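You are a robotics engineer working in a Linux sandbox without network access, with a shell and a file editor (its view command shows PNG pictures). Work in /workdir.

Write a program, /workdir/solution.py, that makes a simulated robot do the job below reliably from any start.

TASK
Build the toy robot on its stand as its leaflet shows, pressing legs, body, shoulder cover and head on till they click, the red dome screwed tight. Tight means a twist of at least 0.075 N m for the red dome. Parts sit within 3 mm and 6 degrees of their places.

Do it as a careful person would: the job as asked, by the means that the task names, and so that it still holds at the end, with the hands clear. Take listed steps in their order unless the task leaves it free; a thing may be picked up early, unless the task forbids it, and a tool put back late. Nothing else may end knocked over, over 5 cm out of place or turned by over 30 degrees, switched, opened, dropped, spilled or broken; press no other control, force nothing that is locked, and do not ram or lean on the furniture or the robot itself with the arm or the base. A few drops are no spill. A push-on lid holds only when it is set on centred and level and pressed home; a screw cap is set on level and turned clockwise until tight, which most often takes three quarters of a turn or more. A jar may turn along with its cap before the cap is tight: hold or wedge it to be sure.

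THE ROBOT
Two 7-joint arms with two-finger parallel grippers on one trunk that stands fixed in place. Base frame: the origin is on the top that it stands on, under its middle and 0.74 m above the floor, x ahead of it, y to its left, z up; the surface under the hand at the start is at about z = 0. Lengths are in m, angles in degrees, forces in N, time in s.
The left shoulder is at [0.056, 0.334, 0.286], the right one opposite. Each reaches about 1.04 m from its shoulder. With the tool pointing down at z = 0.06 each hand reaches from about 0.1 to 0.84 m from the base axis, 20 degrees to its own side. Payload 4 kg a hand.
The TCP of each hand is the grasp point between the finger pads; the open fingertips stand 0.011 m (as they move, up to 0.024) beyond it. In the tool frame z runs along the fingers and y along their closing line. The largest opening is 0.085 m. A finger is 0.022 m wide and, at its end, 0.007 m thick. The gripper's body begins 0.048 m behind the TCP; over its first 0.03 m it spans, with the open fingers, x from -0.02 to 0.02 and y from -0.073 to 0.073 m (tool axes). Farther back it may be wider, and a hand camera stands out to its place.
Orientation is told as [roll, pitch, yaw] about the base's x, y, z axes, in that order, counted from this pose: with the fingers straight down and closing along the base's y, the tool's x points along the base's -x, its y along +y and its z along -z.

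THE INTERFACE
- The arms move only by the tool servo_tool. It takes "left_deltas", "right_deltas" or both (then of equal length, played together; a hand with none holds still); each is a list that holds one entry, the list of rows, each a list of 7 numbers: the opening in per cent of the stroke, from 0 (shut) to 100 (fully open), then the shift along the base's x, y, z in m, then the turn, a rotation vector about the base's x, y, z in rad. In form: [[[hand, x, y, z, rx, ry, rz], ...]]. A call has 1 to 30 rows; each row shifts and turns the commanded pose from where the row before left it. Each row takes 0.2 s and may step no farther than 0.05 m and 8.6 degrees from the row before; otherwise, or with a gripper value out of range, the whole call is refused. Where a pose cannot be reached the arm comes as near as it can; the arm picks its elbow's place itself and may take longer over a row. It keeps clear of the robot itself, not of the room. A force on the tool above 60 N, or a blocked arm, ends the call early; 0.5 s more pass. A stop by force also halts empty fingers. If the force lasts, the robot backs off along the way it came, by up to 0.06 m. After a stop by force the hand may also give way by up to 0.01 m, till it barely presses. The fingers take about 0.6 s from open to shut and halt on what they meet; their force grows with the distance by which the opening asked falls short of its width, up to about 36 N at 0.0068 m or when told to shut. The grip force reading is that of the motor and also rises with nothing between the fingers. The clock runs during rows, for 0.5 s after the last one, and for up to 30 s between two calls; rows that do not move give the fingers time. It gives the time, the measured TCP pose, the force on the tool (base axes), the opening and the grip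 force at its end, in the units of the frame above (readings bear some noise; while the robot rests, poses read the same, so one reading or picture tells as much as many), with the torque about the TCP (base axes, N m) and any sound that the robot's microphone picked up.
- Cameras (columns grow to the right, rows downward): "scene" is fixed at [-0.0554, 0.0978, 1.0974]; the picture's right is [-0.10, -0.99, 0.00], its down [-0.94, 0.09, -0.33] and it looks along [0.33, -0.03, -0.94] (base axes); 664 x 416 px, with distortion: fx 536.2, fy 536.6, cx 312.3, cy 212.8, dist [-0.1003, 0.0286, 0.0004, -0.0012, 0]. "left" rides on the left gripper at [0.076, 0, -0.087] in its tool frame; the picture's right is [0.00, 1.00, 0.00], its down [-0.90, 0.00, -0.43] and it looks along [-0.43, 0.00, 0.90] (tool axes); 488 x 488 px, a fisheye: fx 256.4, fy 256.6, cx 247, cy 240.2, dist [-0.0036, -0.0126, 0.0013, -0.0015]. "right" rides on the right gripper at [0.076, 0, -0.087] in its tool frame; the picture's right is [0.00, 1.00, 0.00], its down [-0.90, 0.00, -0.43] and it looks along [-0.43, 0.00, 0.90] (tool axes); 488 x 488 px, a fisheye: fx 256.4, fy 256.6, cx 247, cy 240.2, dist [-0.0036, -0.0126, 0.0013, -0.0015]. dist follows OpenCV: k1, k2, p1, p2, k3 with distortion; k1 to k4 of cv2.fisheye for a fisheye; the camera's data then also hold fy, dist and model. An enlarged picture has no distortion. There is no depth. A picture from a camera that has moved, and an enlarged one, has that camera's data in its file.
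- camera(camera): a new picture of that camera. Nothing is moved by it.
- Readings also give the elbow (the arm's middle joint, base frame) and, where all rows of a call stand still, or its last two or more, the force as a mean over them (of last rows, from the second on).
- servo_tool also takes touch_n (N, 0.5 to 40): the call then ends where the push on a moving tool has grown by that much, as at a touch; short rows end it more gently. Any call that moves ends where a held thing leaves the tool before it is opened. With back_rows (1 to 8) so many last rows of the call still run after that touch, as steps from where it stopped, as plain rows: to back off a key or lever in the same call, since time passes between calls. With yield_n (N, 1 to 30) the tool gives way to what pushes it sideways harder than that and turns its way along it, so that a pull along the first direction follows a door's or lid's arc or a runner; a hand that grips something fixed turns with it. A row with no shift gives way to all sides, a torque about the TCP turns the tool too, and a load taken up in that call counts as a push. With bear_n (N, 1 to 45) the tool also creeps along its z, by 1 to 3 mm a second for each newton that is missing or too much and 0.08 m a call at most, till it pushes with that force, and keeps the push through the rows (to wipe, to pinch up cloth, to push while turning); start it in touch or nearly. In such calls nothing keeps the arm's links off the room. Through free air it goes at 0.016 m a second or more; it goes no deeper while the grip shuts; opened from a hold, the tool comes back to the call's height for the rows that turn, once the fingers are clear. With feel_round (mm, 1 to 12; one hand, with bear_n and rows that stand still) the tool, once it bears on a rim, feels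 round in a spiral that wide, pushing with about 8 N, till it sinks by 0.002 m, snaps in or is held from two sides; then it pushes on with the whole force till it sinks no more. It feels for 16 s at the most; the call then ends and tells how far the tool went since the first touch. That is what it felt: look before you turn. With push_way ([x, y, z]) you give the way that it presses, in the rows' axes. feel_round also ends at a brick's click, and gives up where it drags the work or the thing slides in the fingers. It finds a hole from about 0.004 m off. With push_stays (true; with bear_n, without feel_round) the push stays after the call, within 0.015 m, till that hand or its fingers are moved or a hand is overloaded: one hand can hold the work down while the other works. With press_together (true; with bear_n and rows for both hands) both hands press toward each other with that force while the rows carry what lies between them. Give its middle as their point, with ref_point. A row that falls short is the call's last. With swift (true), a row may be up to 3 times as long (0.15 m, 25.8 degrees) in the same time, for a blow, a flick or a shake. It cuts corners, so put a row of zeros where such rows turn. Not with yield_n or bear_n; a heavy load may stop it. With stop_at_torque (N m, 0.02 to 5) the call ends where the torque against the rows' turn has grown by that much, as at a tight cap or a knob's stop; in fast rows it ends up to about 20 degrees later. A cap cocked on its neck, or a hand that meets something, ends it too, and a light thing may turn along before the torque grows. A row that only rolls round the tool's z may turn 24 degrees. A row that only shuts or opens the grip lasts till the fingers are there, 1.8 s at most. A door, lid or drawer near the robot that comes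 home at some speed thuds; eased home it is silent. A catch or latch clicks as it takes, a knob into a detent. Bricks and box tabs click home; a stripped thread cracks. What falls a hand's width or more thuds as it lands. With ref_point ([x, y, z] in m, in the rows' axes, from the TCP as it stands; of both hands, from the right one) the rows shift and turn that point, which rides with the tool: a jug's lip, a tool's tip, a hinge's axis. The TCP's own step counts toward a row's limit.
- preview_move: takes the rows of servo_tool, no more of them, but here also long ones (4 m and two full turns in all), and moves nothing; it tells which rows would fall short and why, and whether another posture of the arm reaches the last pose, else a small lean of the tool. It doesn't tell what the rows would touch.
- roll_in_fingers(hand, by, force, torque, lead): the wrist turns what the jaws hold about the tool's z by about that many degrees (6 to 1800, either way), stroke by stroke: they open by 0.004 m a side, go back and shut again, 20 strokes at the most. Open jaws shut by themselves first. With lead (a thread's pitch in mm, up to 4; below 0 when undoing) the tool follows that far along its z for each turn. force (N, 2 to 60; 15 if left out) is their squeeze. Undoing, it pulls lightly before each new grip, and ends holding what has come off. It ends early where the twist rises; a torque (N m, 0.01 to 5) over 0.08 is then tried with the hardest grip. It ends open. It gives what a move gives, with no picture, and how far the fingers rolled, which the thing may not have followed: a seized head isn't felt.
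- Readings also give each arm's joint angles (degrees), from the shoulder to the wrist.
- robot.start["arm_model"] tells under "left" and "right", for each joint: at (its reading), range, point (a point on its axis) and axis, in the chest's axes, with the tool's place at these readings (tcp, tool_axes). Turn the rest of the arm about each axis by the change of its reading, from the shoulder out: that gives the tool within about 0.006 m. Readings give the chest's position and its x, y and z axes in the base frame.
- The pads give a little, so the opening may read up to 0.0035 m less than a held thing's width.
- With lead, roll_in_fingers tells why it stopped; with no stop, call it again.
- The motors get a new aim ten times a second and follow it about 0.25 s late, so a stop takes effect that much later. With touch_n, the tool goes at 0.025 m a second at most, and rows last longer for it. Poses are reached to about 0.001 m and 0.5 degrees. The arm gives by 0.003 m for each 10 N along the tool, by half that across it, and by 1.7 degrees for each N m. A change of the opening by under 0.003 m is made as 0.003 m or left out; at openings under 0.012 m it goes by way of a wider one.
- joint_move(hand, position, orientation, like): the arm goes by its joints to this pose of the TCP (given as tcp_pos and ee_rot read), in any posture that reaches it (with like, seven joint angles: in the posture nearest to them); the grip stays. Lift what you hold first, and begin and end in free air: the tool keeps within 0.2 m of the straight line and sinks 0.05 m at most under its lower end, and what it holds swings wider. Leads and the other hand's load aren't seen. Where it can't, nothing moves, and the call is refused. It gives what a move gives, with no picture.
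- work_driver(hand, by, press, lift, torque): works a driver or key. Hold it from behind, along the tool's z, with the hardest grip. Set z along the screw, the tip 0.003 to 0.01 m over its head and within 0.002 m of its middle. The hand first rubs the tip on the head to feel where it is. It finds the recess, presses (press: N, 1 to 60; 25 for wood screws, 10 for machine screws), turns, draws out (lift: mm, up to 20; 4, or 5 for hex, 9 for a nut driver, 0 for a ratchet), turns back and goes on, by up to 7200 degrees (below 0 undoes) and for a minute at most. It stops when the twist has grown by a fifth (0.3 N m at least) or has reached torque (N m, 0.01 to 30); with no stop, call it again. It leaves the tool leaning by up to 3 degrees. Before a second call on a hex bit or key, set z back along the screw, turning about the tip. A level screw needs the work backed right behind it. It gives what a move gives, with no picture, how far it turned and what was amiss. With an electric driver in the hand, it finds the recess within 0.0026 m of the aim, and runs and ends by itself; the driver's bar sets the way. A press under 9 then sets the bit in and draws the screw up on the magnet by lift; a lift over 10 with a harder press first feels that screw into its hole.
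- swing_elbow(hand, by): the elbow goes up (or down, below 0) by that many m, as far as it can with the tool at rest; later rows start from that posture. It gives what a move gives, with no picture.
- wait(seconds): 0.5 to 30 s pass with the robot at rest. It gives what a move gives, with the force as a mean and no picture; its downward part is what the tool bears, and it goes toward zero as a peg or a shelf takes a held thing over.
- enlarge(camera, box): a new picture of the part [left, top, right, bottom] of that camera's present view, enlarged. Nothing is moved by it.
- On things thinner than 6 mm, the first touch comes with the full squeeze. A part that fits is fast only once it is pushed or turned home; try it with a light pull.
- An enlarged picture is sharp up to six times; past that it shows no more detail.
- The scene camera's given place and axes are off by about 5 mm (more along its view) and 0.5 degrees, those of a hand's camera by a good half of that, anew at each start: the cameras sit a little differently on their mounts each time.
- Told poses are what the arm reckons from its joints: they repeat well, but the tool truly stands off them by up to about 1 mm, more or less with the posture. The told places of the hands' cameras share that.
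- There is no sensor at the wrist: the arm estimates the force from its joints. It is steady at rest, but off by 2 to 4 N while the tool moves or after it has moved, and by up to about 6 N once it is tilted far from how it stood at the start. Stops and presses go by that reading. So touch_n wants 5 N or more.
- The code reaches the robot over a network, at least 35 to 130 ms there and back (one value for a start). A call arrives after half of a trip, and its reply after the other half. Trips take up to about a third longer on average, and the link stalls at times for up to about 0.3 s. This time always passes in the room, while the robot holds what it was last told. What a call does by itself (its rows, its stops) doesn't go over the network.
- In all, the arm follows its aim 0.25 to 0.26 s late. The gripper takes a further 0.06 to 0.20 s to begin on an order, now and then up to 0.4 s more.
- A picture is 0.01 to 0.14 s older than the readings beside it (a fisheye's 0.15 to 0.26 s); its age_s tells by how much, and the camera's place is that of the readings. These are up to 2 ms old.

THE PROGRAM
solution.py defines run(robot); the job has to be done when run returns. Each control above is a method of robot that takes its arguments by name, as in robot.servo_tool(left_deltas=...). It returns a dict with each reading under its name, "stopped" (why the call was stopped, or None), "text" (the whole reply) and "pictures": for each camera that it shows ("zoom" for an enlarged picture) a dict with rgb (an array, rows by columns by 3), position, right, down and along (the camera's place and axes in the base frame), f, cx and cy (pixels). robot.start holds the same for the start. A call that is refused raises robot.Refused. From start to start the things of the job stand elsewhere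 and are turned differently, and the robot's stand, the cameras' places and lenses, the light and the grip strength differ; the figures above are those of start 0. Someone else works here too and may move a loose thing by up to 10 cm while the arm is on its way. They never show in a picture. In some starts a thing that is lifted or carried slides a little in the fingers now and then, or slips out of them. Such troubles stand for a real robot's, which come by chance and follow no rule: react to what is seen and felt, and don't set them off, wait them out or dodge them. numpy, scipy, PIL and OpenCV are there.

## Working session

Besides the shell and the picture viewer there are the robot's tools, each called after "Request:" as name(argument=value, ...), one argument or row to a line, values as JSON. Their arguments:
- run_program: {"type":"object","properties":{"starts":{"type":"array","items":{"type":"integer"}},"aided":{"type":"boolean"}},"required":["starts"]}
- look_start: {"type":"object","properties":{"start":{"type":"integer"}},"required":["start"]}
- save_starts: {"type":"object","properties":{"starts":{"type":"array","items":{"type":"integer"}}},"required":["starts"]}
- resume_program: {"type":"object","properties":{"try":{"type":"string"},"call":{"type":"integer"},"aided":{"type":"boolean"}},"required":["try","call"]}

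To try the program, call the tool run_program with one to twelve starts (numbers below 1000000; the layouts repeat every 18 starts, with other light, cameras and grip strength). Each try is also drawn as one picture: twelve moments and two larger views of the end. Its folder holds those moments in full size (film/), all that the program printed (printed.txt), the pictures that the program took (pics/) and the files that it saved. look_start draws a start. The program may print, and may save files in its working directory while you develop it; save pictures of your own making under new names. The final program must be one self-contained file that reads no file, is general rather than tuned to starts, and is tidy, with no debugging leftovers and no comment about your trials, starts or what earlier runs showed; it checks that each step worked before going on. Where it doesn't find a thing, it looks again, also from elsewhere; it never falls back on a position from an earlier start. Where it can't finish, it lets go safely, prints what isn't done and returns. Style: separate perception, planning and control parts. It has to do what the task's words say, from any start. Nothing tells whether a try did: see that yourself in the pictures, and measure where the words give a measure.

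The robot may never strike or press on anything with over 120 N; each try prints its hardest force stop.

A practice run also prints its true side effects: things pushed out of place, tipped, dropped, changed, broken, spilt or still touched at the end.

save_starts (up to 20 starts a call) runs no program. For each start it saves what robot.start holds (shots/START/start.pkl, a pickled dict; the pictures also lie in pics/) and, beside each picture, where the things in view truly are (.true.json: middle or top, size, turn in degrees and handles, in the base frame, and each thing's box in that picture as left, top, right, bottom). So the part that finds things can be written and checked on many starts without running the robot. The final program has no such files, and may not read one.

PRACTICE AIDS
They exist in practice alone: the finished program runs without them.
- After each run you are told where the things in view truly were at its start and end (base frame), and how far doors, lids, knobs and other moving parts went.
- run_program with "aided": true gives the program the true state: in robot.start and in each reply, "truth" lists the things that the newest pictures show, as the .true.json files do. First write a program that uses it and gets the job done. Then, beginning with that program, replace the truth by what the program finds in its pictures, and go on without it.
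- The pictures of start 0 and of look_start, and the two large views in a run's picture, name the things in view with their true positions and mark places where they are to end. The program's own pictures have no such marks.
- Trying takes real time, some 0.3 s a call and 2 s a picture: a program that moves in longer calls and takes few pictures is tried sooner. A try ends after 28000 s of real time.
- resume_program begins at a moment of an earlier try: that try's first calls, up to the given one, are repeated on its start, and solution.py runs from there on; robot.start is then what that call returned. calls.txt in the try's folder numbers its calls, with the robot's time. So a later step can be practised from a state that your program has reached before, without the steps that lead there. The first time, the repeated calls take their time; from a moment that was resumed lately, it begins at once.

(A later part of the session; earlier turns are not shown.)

View /workdir/pics/m.png

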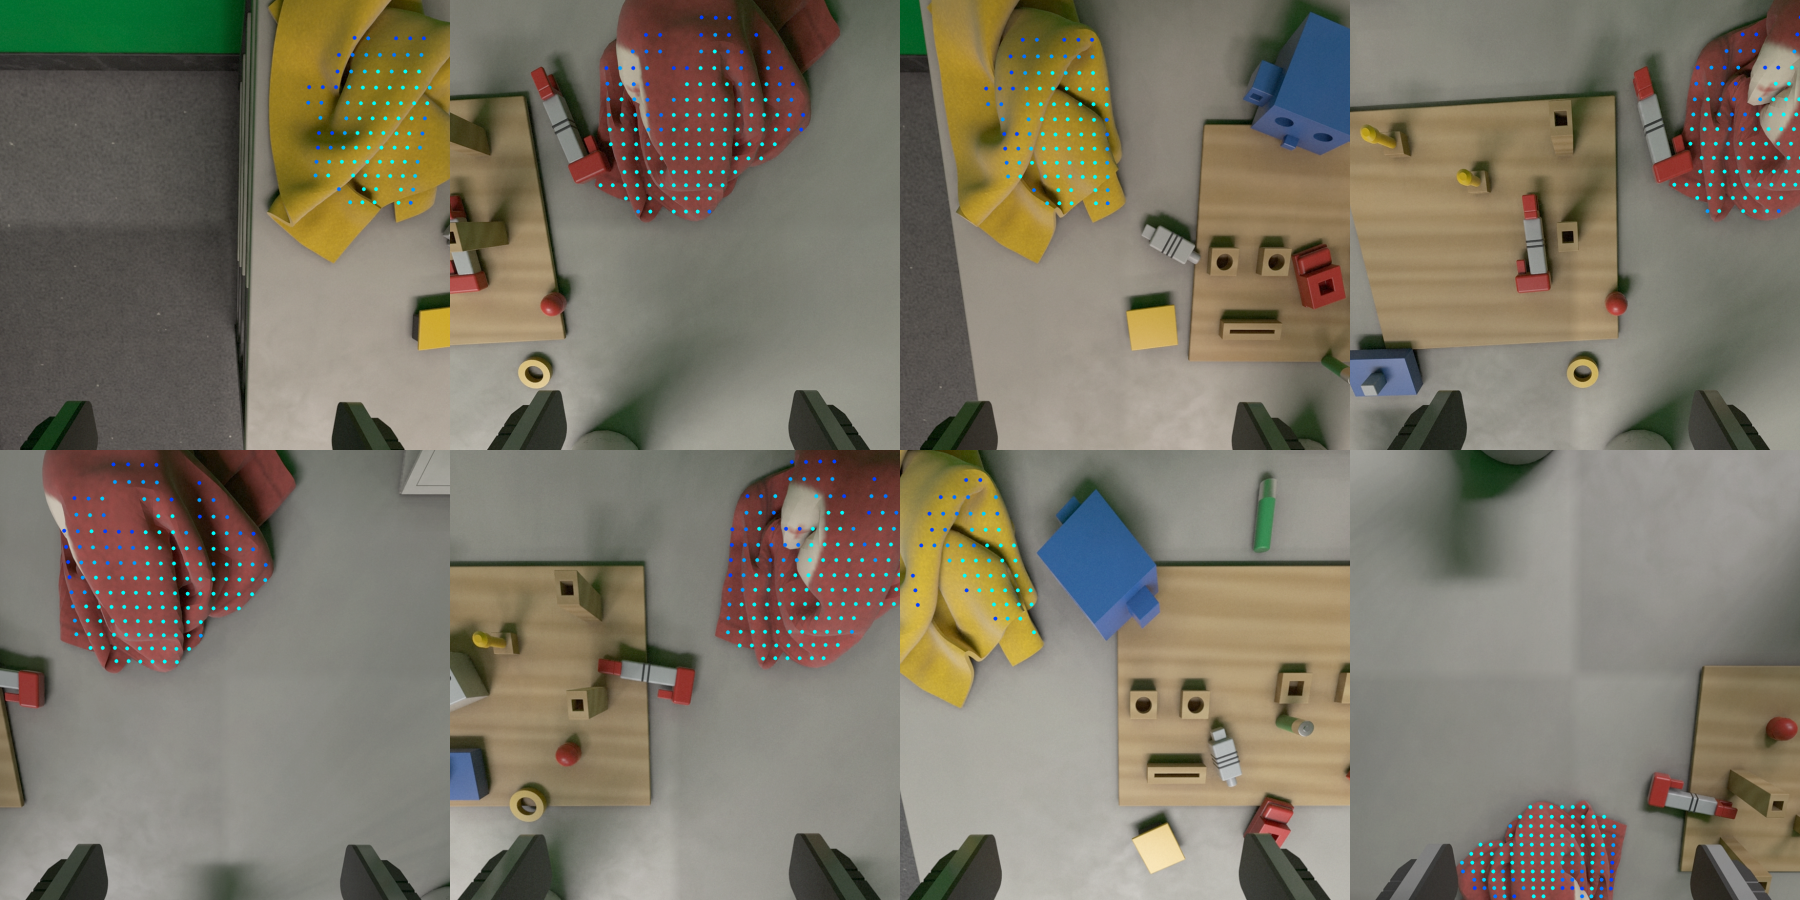

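```bash
cd /workdir/dev; wc -l *.py; cat a_geometry.py b_shapes.py b_models.py
```

```text
  157 a_geometry.py
   58 b_models.py
  188 b_shapes.py
  207 c_fit.py
  439 c_search.py
  251 d_kinematics.py
   91 devfit.py
   70 e_grasps.py
   93 f_hand.py
   11 fake.py
   45 lib0.py
   10 show.py
   14 t_cal.py
   28 t_detect.py
   13 t_miss.py
   15 t_view.py
   25 tri.py
   58 x_dev.py
   40 x_survey.py
 1813 total
"""Builds the toy robot of the leaflet on its stand.

The file has five parts: geometry, the models of the toy's parts, perception, planning and control.
"""
import functools
import itertools

import cv2
import numpy as np
from scipy.spatial import ConvexHull
from scipy.spatial.transform import Rotation

# ======================================================================================================================
# Geometry
# ======================================================================================================================

MM = 0.001
EX, EY, EZ = np.eye(3)
TOOL_DOWN = np.diag([-1.0, 1.0, -1.0])


def unit(v):
    v = np.asarray(v, float)
    return v / np.maximum(np.linalg.norm(v, axis=-1, keepdims=True), 1e-12)


def rot(vector):
    """Rotation matrices of rotation vectors."""
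    vector = np.asarray(vector, float)
    return Rotation.from_rotvec(vector.reshape(-1, 3)).as_matrix().reshape(vector.shape[:-1] + (3, 3))


def rotvec(matrix):
    return Rotation.from_matrix(matrix.reshape(-1, 3, 3)).as_rotvec().reshape(matrix.shape[:-2] + (3,))


def turn(axis, degrees):
    return rot(np.asarray(axis, float) * np.radians(degrees)[..., None])


def pose(R=None, p=(0.0, 0.0, 0.0)):
    """Homogeneous transforms of rotations and places."""
    R, p = np.eye(3) if R is None else np.asarray(R), np.asarray(p, float)
    T = np.zeros(np.broadcast_shapes(R.shape[:-2], p.shape[:-1]) + (4, 4))
    T[..., :3, :3], T[..., :3, 3], T[..., 3, 3] = R, p, 1.0
    return T


def inverse(T):
    R = np.swapaxes(T[..., :3, :3], -1, -2)
    return pose(R, -(R @ T[..., :3, 3:])[..., 0])


def carry(T, points):
    """The points (n, 3) under the transforms (..., 4, 4)."""
    return np.asarray(points) @ np.swapaxes(T[..., :3, :3], -1, -2) + T[..., None, :3, 3]


def shifted(T, shift):
    return pose(T[..., :3, :3], T[..., :3, 3] + shift)


def angle(R):
    """The size of rotations in degrees."""
    return np.degrees(np.arccos(np.clip((np.trace(R[..., :3, :3], axis1=-2, axis2=-1) - 1) / 2, -1, 1)))


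def slant(direction):
    """The angle of unit vectors from straight up in degrees."""
    return np.degrees(np.arccos(np.clip(direction[..., 2], -1, 1)))


def heading(direction):
    return np.degrees(np.arctan2(direction[..., 1], direction[..., 0]))


def align(a, b):
    """The smallest rotation that takes the direction a to b."""
    a, b = unit(a), unit(b)
    axis = np.cross(a, b)
    if np.linalg.norm(axis) < 1e-9:
        axis = np.cross(a, EX if abs(a[0]) < 0.9 else EY)
    return rot(unit(axis) * np.arccos(np.clip(a @ b, -1, 1)))


class Boxes:
    """Oriented boxes: their poses (..., n, 4, 4) and half sizes (n, 3)."""

    def __init__(self, frames, halves):
        self.frames, self.halves = np.asarray(frames, float), np.asarray(halves, float)

    @staticmethod
    def spanning(*spans):
        """Upright boxes, each given as x0, x1, y0, y1, z0, z1."""
        spans = np.array(spans, float).reshape(-1, 3, 2)
        return Boxes(pose(p=spans.mean(2)), np.abs(spans[..., 1] - spans[..., 0]) / 2)

    @staticmethod
    def join(groups):
        groups = list(groups) + [NOTHING]
        return Boxes(np.concatenate([g.frames for g in groups]), np.concatenate([g.halves for g in groups]))

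    def at(self, T):
        return Boxes(T[..., None, :, :] @ self.frames, self.halves)

    def grown(self, margin):
        return Boxes(self.frames, self.halves + margin)

    def corners(self):
        signs = np.array(list(itertools.product((-1, 1), repeat=3)))
        points = carry(self.frames, signs * self.halves[:, None])
        return points.reshape(points.shape[:-3] + (-1, 3))

    def lowest(self):
        return (self.frames[..., 2, 3] - (np.abs(self.frames[..., 2, :3]) * self.halves).sum(-1)).min(-1)

    def distances(self, points):
        """Signed distances (..., n) of the points (..., 3) from each box."""
        R, p = self.frames[:, :3, :3], self.frames[:, :3, 3]
        local = (points @ R.transpose(1, 0, 2).reshape(3, -1)).reshape(points.shape[:-1] + (-1, 3))
        beyond = np.abs(local - np.einsum('ni,nij->nj', p, R)) - self.halves
        return np.linalg.norm(np.maximum(beyond, 0), axis=-1) + np.minimum(beyond.max(-1), 0)

    def gap(self, fixed, limit=0.02):
        """The least distance from the fixed boxes for each placing of these, counted up to the limit."""
        shape, count = self.frames.shape[:-3], len(self.halves)
        frames = self.frames.reshape(-1, 4, 4)
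        least = np.full(len(frames) // count, float(limit))
        if len(fixed.halves) and len(frames):
            halves = np.tile(self.halves, (len(least), 1))
            centres, reach = frames[:, :3, 3], np.linalg.norm(halves, axis=1) + limit
            middle = centres.mean(0)
            near = fixed.distances(middle) < (np.linalg.norm(centres - middle, axis=1) + reach).max()
            fixed = Boxes(fixed.frames[near], fixed.halves[near])
            if near.any():
                i, j = np.nonzero(fixed.distances(centres) < reach[:, None])
                np.minimum.at(least, i // count, box_gaps(frames[i], halves[i], fixed.frames[j], fixed.halves[j]))
        return least.reshape(shape)


NOTHING = Boxes.spanning()


def box_gaps(A, a, B, b):
    """The gaps between pairs of boxes along their best separating axes; below zero they overlap."""
    At = A[:, :3, :3].transpose(0, 2, 1)
    R, t = At @ B[:, :3, :3], (At @ (B[:, :3, 3:] - A[:, :3, 3:]))[..., 0]
    S = np.abs(R)
    gaps = np.maximum((np.abs(t) - a - (S * b[:, None]).sum(2)).max(1),
                      (np.abs((R * t[..., None]).sum(1)) - b - (S * a[..., None]).sum(1)).max(1))
    for i, j in itertools.product(range(3), repeat=2):
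        k, l, m, n = (i + 1) % 3, (i + 2) % 3, (j + 1) % 3, (j + 2) % 3
        length = np.sqrt(np.maximum(1 - R[:, i, j] ** 2, 1e-12))
        gap = (np.abs(t[:, l] * R[:, k, j] - t[:, k] * R[:, l, j]) - a[:, k] * S[:, l, j] - a[:, l] * S[:, k, j]
               - b[:, m] * S[:, i, n] - b[:, n] * S[:, i, m])
        gaps = np.where(length > 0.02, np.maximum(gaps, gap / length), gaps)
    return gaps


# ======================================================================================================================
# The toy's parts: x runs across the toy, its front faces -y, z is up; the drawings are in millimetres
# ======================================================================================================================

RED, BLUE, YELLOW, GREEN, GREY, DARK, WOOD, ANY, CLOTH = range(9)
SLABS = unit([(1, 0, 0), (0, 1, 0), (0, 0, 1), (1, 1, 0), (1, -1, 0)])


class Piece:
    """A block or an upright cylinder with rounded edges, or the outline of a hole or print on a face."""

    def __init__(self, x, y, z, colour, bevel=0.0, circular=False, face=None):
        spans = np.array([v if np.ndim(v) else (-v / 2, v / 2) for v in (x, y, z)], float) * MM
        self.centre, self.half = spans.mean(1), np.abs(spans[:, 1] - spans[:, 0]) / 2
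        self.colour, self.bevel, self.circular = colour, bevel * MM, circular
        self.face = None if face is None else np.array(face, float)

    def edges(self, step):
        """Rows of: place, tangent, the two normals, the rounding's radius and whether a crease shows."""
        c, h, rows = self.centre, self.half, []
        normal = 2 if self.face is None else int(np.argmax(np.abs(self.face)))
        eye, r = np.eye(3), self.bevel
        if self.circular:
            u, v = (normal + 1) % 3, (normal + 2) % 3
            for a in np.linspace(0, 2 * np.pi, max(int(2 * np.pi * h[u] / step), 12), endpoint=False):
                out, along = np.cos(a) * eye[u] + np.sin(a) * eye[v], np.cos(a) * eye[v] - np.sin(a) * eye[u]
                if self.face is not None:
                    rows.append((c + out * h[u], along, self.face, -out, 0.0, True))
                    continue
                for s, bevel in ((1, r), (-1, min(r, 0.5 * MM))):
                    rows.append((c + out * (h[0] - bevel) + s * EZ * (h[2] - bevel), along, s * EZ, out, bevel,
                                 bevel < 2 * MM))
        for axis in range(3):
            u, v = (axis + 1) % 3, (axis + 2) % 3
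            length = h[axis] - max(r, 0.3 * MM)
            count = max(int(round(2 * length / step)), 1)
            places = c + ((np.arange(count) + 0.5) * 2 / count - 1)[:, None] * length * eye[axis]
            for su, sv in itertools.product((-1, 1), repeat=2):
                a, b = su * eye[u], sv * eye[v]
                if self.face is not None:
                    if not self.circular and axis != normal and (a + b) @ self.face > 0:
                        out = a + b - self.face
                        rows += [(p + out * h, eye[axis], self.face, -out, 0.0, True) for p in places]
                elif not self.circular:
                    rows += [(p + a * (h[u] - r) + b * (h[v] - r), eye[axis], a, b, r, True) for p in places]
                elif axis == 2 and length > 0:
                    rows += [(p, EZ, a, b, h[0], False) for p in places]
        return rows

    def patches(self, step):
        """Rows of points on the surface with their normals."""
        rows, eye = [], np.eye(3)
        for axis, s in itertools.product(range(3), (-1, 1)):
            if self.face is not None and self.face[axis] != s:
                continue
            u, v = (axis + 1) % 3, (axis + 2) % 3
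            counts = [max(int(round(2 * self.half[k] / step)), 1) for k in (u, v)]
            for a, b in itertools.product(*[((np.arange(n) + 0.5) * 2 / n - 1) * 0.85 for n in counts]):
                p, n = s * eye[axis] + a * eye[u] + b * eye[v], s * eye[axis]
                if self.circular and self.face is None and axis < 2:
                    n = unit(p * (1, 1, 0))
                    p = n + p * EZ
                elif self.circular and np.hypot(a, b) > 0.8:
                    continue
                rows.append((self.centre + p * (self.half - self.bevel) + n * self.bevel, n))
        return rows

    def extents(self):
        diagonal = self.half[0] if self.circular else self.half[:2].sum() / np.sqrt(2) - 0.41 * self.bevel
        return np.r_[self.half, diagonal, diagonal]


def block(x, y, z, colour, bevel=0.5):
    return Piece(x, y, z, colour, bevel)


def post(diameter, z, colour, bevel=0.3, x=0.0, y=0.0):
    return Piece((x - diameter / 2, x + diameter / 2), (y - diameter / 2, y + diameter / 2), z, colour, bevel, True)


def mark(face, x, y, z, colour=ANY, circular=False):
    return Piece(x, y, z, colour, 0.0, circular, face)


def around(middle, size):
    return middle - size / 2, middle + size / 2


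class Shape:
    """What a thing looks like and what room it takes; so many turns about z leave it alike, 0 if it is round."""

    def __init__(self, *pieces, step=2.0, turns=1):
        self.pieces, self.turns = pieces, turns
        solids = [p for p in pieces if p.face is None]
        self.boxes = Boxes(pose(p=[p.centre for p in solids]), [p.half for p in solids])
        corners = self.boxes.corners()
        self.low, self.high, self.hull = corners.min(0), corners.max(0), corners[ConvexHull(corners).vertices]
        self.middle, self.size = (self.low + self.high) / 2, np.linalg.norm(self.high - self.low)
        self.weight = np.average(self.boxes.frames[:, :3, 3], 0, self.boxes.halves.prod(1))
        self.slab_middles = np.array([SLABS @ p.centre for p in solids])
        self.slab_halves = np.array([p.extents() for p in solids])
        self.step = step * MM
        owners = [solids.index(p) if p.face is None else -1 for p in pieces]
        self.edges = self.sample_edges(owners)
        self.patches = self.sample_patches(owners)

    def inside(self, points, owner):
        within = (np.abs((points @ SLABS.T)[:, None] - self.slab_middles) < self.slab_halves).all(2)
        return (within & (np.arange(within.shape[1]) != owner[:, None])).any(1)

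    def sample_edges(self, owners):
        rows = [row + (owner, k, piece.colour) for k, (piece, owner) in enumerate(zip(self.pieces, owners))
                for row in piece.edges(self.step)]
        names = 'place', 'tangent', 'first', 'second', 'radius', 'crease', 'owner', 'piece', 'colour'
        e = {name: np.array(column) for name, column in zip(names, zip(*rows))}
        corner = e['place'] + e['radius'][:, None] * (e['first'] + e['second'])
        buried = [self.inside(corner + 0.15 * MM * e[a] - (e['radius'][:, None] + 0.15 * MM) * e[b], e['owner'])
                  for a, b in (('first', 'second'), ('second', 'first'))]
        keep = ~(buried[0] & buried[1]) | (e['owner'] < 0)
        return {name: column[keep] for name, column in e.items()}

    def sample_patches(self, owners):
        rows = [row + (owner, piece.colour) for piece, owner in zip(self.pieces, owners)
                for row in piece.patches(2.5 * self.step)]
        p = {name: np.array(column) for name, column in zip(('place', 'normal', 'owner', 'colour'), zip(*rows))}
        keep = ~self.inside(p['place'] + 0.3 * MM * p['normal'], p['owner']) & (p['colour'] != ANY)
        for piece in self.pieces:
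            if piece.face is not None:
                keep &= ~((np.abs(p['place'] - piece.centre) < piece.half + 0.5 * MM).all(1) & (p['owner'] >= 0))
        return {name: column[keep] for name, column in p.items()}

    def silhouette(self, eye):
        """The edge points that an eye sees: their numbers, their places, and the way out where they lie on a rim."""
        e = self.edges
        sight = unit(eye - e['place'])
        first, second = (e['first'] * sight).sum(1), (e['second'] * sight).sum(1)
        printed, rim = e['owner'] < 0, first * second < 0
        keep = np.where(printed, first > 0.2, rim | (e['crease'] & (first > 0.08) & (second > 0.08)))
        out = np.where(rim[:, None], np.abs(second)[:, None] * e['first'] + np.abs(first)[:, None] * e['second'],
                       e['first'] + e['second'])
        out = np.where(printed[:, None], e['first'], unit(out))
        places = e['place'] + e['radius'][:, None] * out
        index = np.nonzero(keep)[0]
        index = index[~self.hides(places[index] + 0.4 * MM * out[index], e['owner'][index], eye)]
        return index, places[index], (out * (rim & ~printed)[:, None])[index]

    def facing(self, eye):
        """The numbers of the surface patches that an eye sees, and how squarely it sees them."""
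        p = self.patches
        square = (unit(eye - p['place']) * p['normal']).sum(1)
        index = np.nonzero(square > 0.15)[0]
        index = index[~self.hides(p['place'][index] + 0.4 * MM * p['normal'][index], p['owner'][index], eye)]
        return index, square[index]

    def rests(self):
        """The poses in which it lies on a level top above the origin, with the tilt (degrees) that would tip it."""
        hull, weight, found = ConvexHull(self.hull), self.weight, []
        for plane in np.unique(hull.equations.round(6), axis=0):
            R = align(plane[:3], -EZ)
            points = (hull.points - weight) @ R.T
            height = -points[:, 2].min()
            margin = -ConvexHull(points[points[:, 2] < 0.2 * MM - height, :2]).equations[:, 2].max()
            spin = abs(plane[2]) < 0.99 and any(abs(T[2, 2] - R[2, 2]) < 0.1 for T, _ in found)
            twin = spin and (self.turns in (0, 4) or self.turns == 2 and any(
                np.allclose(T[2, :2], -R[2, :2], atol=0.1) for T, _ in found))
            if margin > 0.05 * height and not twin and all(T[2, :3] @ R[2] < 0.99 for T, _ in found):
                found.append((pose(R, height * EZ - R @ weight), np.degrees(np.arctan(margin / height))))
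        return found

    def likenesses(self, step=30):
        """The turns about its own z that leave it alike."""
        return pose(turn(EZ, np.arange(0, 360, 360 / self.turns if self.turns else step)))

    def hides(self, points, owner, eye):
        """Which of its own surface points the shape hides from an eye, all in its own frame."""
        hit = crossed((points @ SLABS.T)[:, None] - self.slab_middles, ((eye - points) @ SLABS.T)[:, None],
                      self.slab_halves)
        return (hit & (np.arange(hit.shape[1]) != owner[:, None])).any(1)


def crossed(starts, ways, halves):
    """Whether the stretches from the starts along the ways pass through all slabs at once."""
    scale = 1 / np.where(np.abs(ways) < 1e-9, 1e-9, ways)
    middle, reach = -starts * scale, np.abs(halves * scale)
    return np.maximum((middle - reach).max(-1), 0) < np.minimum((middle + reach).min(-1), 1)


def holder(x, y, size, top, hole=None, circular=False):
    """A wooden holder on a board, with the hole in its top."""
    pieces = [block(around(x, size[0]), around(y, size[1]), (9, top), WOOD, 0.3)]
    return pieces + ([mark(EZ, around(x, hole[0]), around(y, hole[1]), (top, top), circular=circular)] if hole else [])


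SIDES = (-1, 1)
SHAPES = {
    'stand': Shape(block(150, 110, (0, 18), DARK), *[mark(EZ, around(s * 25, 33.2), 57.2, (18, 18)) for s in SIDES],
                   mark(-EY, 80, (-55, -55), (3, 15), YELLOW), step=3.0),
    'foot': Shape(block(32, 56, (0, 9), RED, 0.8), block(32, (-8, 26), (9, 24), RED),
                  block(30, (-26, -9), (6, 15), RED, 2.5), mark(EZ, 13.2, around(8, 13.2), (24, 24))),
    'leg': Shape(block(21, 21, (11, 51), GREY, 1.5), block(12, 12, (0, 11), GREY, 1.0), post(10, (51, 62), GREY, 0.8),
                 *[block(22, 22, around(z, 2), DARK, 0.3) for z in (26, 31, 36)], turns=4),
    'hip': Shape(block(78, 34, (0, 18), RED, 0.8), block(30, 16, (18, 28), RED, 0.8),
                 *[mark(-EZ, around(s * 25, 11), 11, (0, 0), circular=True) for s in SIDES], turns=2),
    'body': Shape(block(70, 50, (0, 62), BLUE, 0.3), block(12, (-17.6, -10.4), (62, 70), BLUE, 0.8),
                  *[block((s * 35, s * 53), 22, (30, 50), BLUE) for s in SIDES],
                  *[block((s * 22.5, s * 25.5), (-31, -25), (10, 38), BLUE, 0.3) for s in SIDES],
                  *[block((s * 18.5, s * 22.5), (-31, -29), (10, 38), BLUE, 0.3) for s in SIDES],
                  block(51, (-31, -25), (7, 10), BLUE, 0.3),
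                  *[mark(EZ, around(s * 45.2, 8.8), 9.2, (50, 50)) for s in SIDES],
                  *[mark(EZ, around(s * 17.5, 15), around(7, 15), (62, 62), circular=True) for s in SIDES],
                  mark(-EZ, 31, 17, (0, 0)), step=2.5),
    'battery': Shape(post(14, (0, 36), GREEN), post(14, (36, 48.5), ANY), post(5.5, (48.5, 50), ANY), step=1.5,
                     turns=0),
    'panel': Shape(block(44, (-3, 0), (0, 50), YELLOW, 0.8), block(28, (-18, -3), (29, 49), DARK, 1.0)),
    'cover': Shape(block(70, 50, (0, 20), BLUE, 0.3), block(14, 14, (20, 42), GREY, 0.8),
                   mark(-EY, 40, (-25, -25), (5, 15), YELLOW), step=2.5),
    'arm': Shape(block(16, 16, (18, 72), GREY, 1.5), block((-10, 24), 21, (72, 90), RED, 2.5),
                 block(around(17, 8), 8, (58, 72), RED, 0.8), block(12, 24, (13.5, 18), RED, 1.0),
                 *[block(12, (s * 7.5, s * 12), (0, 13.5), RED, 1.0) for s in SIDES],
                 *[block(17, 17, around(z, 1.6), DARK, 0.3) for z in (41, 46)]),
    'collar': Shape(post(36, (0, 10), YELLOW, 0.2), mark(EZ, 21, 21, (10, 10), circular=True),
                    mark(-EZ, 21, 21, (0, 0), circular=True), turns=0),
    'head': Shape(block(56, 42, (0, 40), GREY, 0.8), post(5, (40, 48.5), ANY, 0.8),
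                  *[mark(EZ, around(s * 21.7, 6), 6, (40, 40), circular=True) for s in SIDES],
                  *[mark(-EY, around(s * 12, 12), (-21, -21), around(24.7, 12), YELLOW, True) for s in SIDES],
                  mark(-EY, 28, (-21, -21), (6.3, 13.4)), step=2.5),
    'dome': Shape(post(22, (0, 12.5), RED, 2.0), post(20.6, (2, 24.4), RED, 10.0), step=1.5, turns=0),
    'antenna': Shape(post(8, (10, 42), YELLOW), post(5, (0, 10), YELLOW), post(12, (42, 52), YELLOW, 3.5), step=1.5,
                     turns=0),
    'board': Shape(block(230, 260, (0, 9), WOOD, 0.3), step=4.0, turns=2),
    'slot board': Shape(block(230, 260, (0, 9), WOOD, 0.3), *holder(-75, 70, (18, 60), 26.5, (3.8, 45.4)),
                        *[p for y in (-100, -40) for p in holder(10, y, (28, 28), 23, (13.2, 13.2))],
                        *[p for y in (55, 105) for p in holder(-5, y, (26, 26), 26, (15.2, 15.2), True)], step=4.0),
    'post board': Shape(block(230, 260, (0, 9), WOOD, 0.3), *holder(85, 70, (18, 18), 23), *holder(50, 0, (18, 18), 23),
                        *[p for x in (0, 80) for p in holder(x, -83, (22, 18.5), 85, (9, 9))], step=4.0),
    'leaflet': Shape(block(418, (0, 4), (0, 296), GREY, 0.3),
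                     *[mark(-EY, around(x, 79), (0, 0), (6.3, 92)) for x in range(-160, 161, 80)], step=8.0),
}
# Things that stand level on the table: their pose when unturned, their usual turn and how far that may be off.
FURNISHINGS = {'board': (pose(), 0, 10), 'post board': None, 'slot board': None, 'stand': (pose(), 0, 180),
               'leaflet': (pose(turn(EX, -30.0), (0, 0, 0.007)), -90, 8)}
COUNTS = {'body': 1, 'cover': 1, 'hip': 1, 'foot': 2, 'panel': 1, 'collar': 1, 'antenna': 2, 'head': 1, 'arm': 2,
          'dome': 1, 'battery': 2, 'leg': 2}
```

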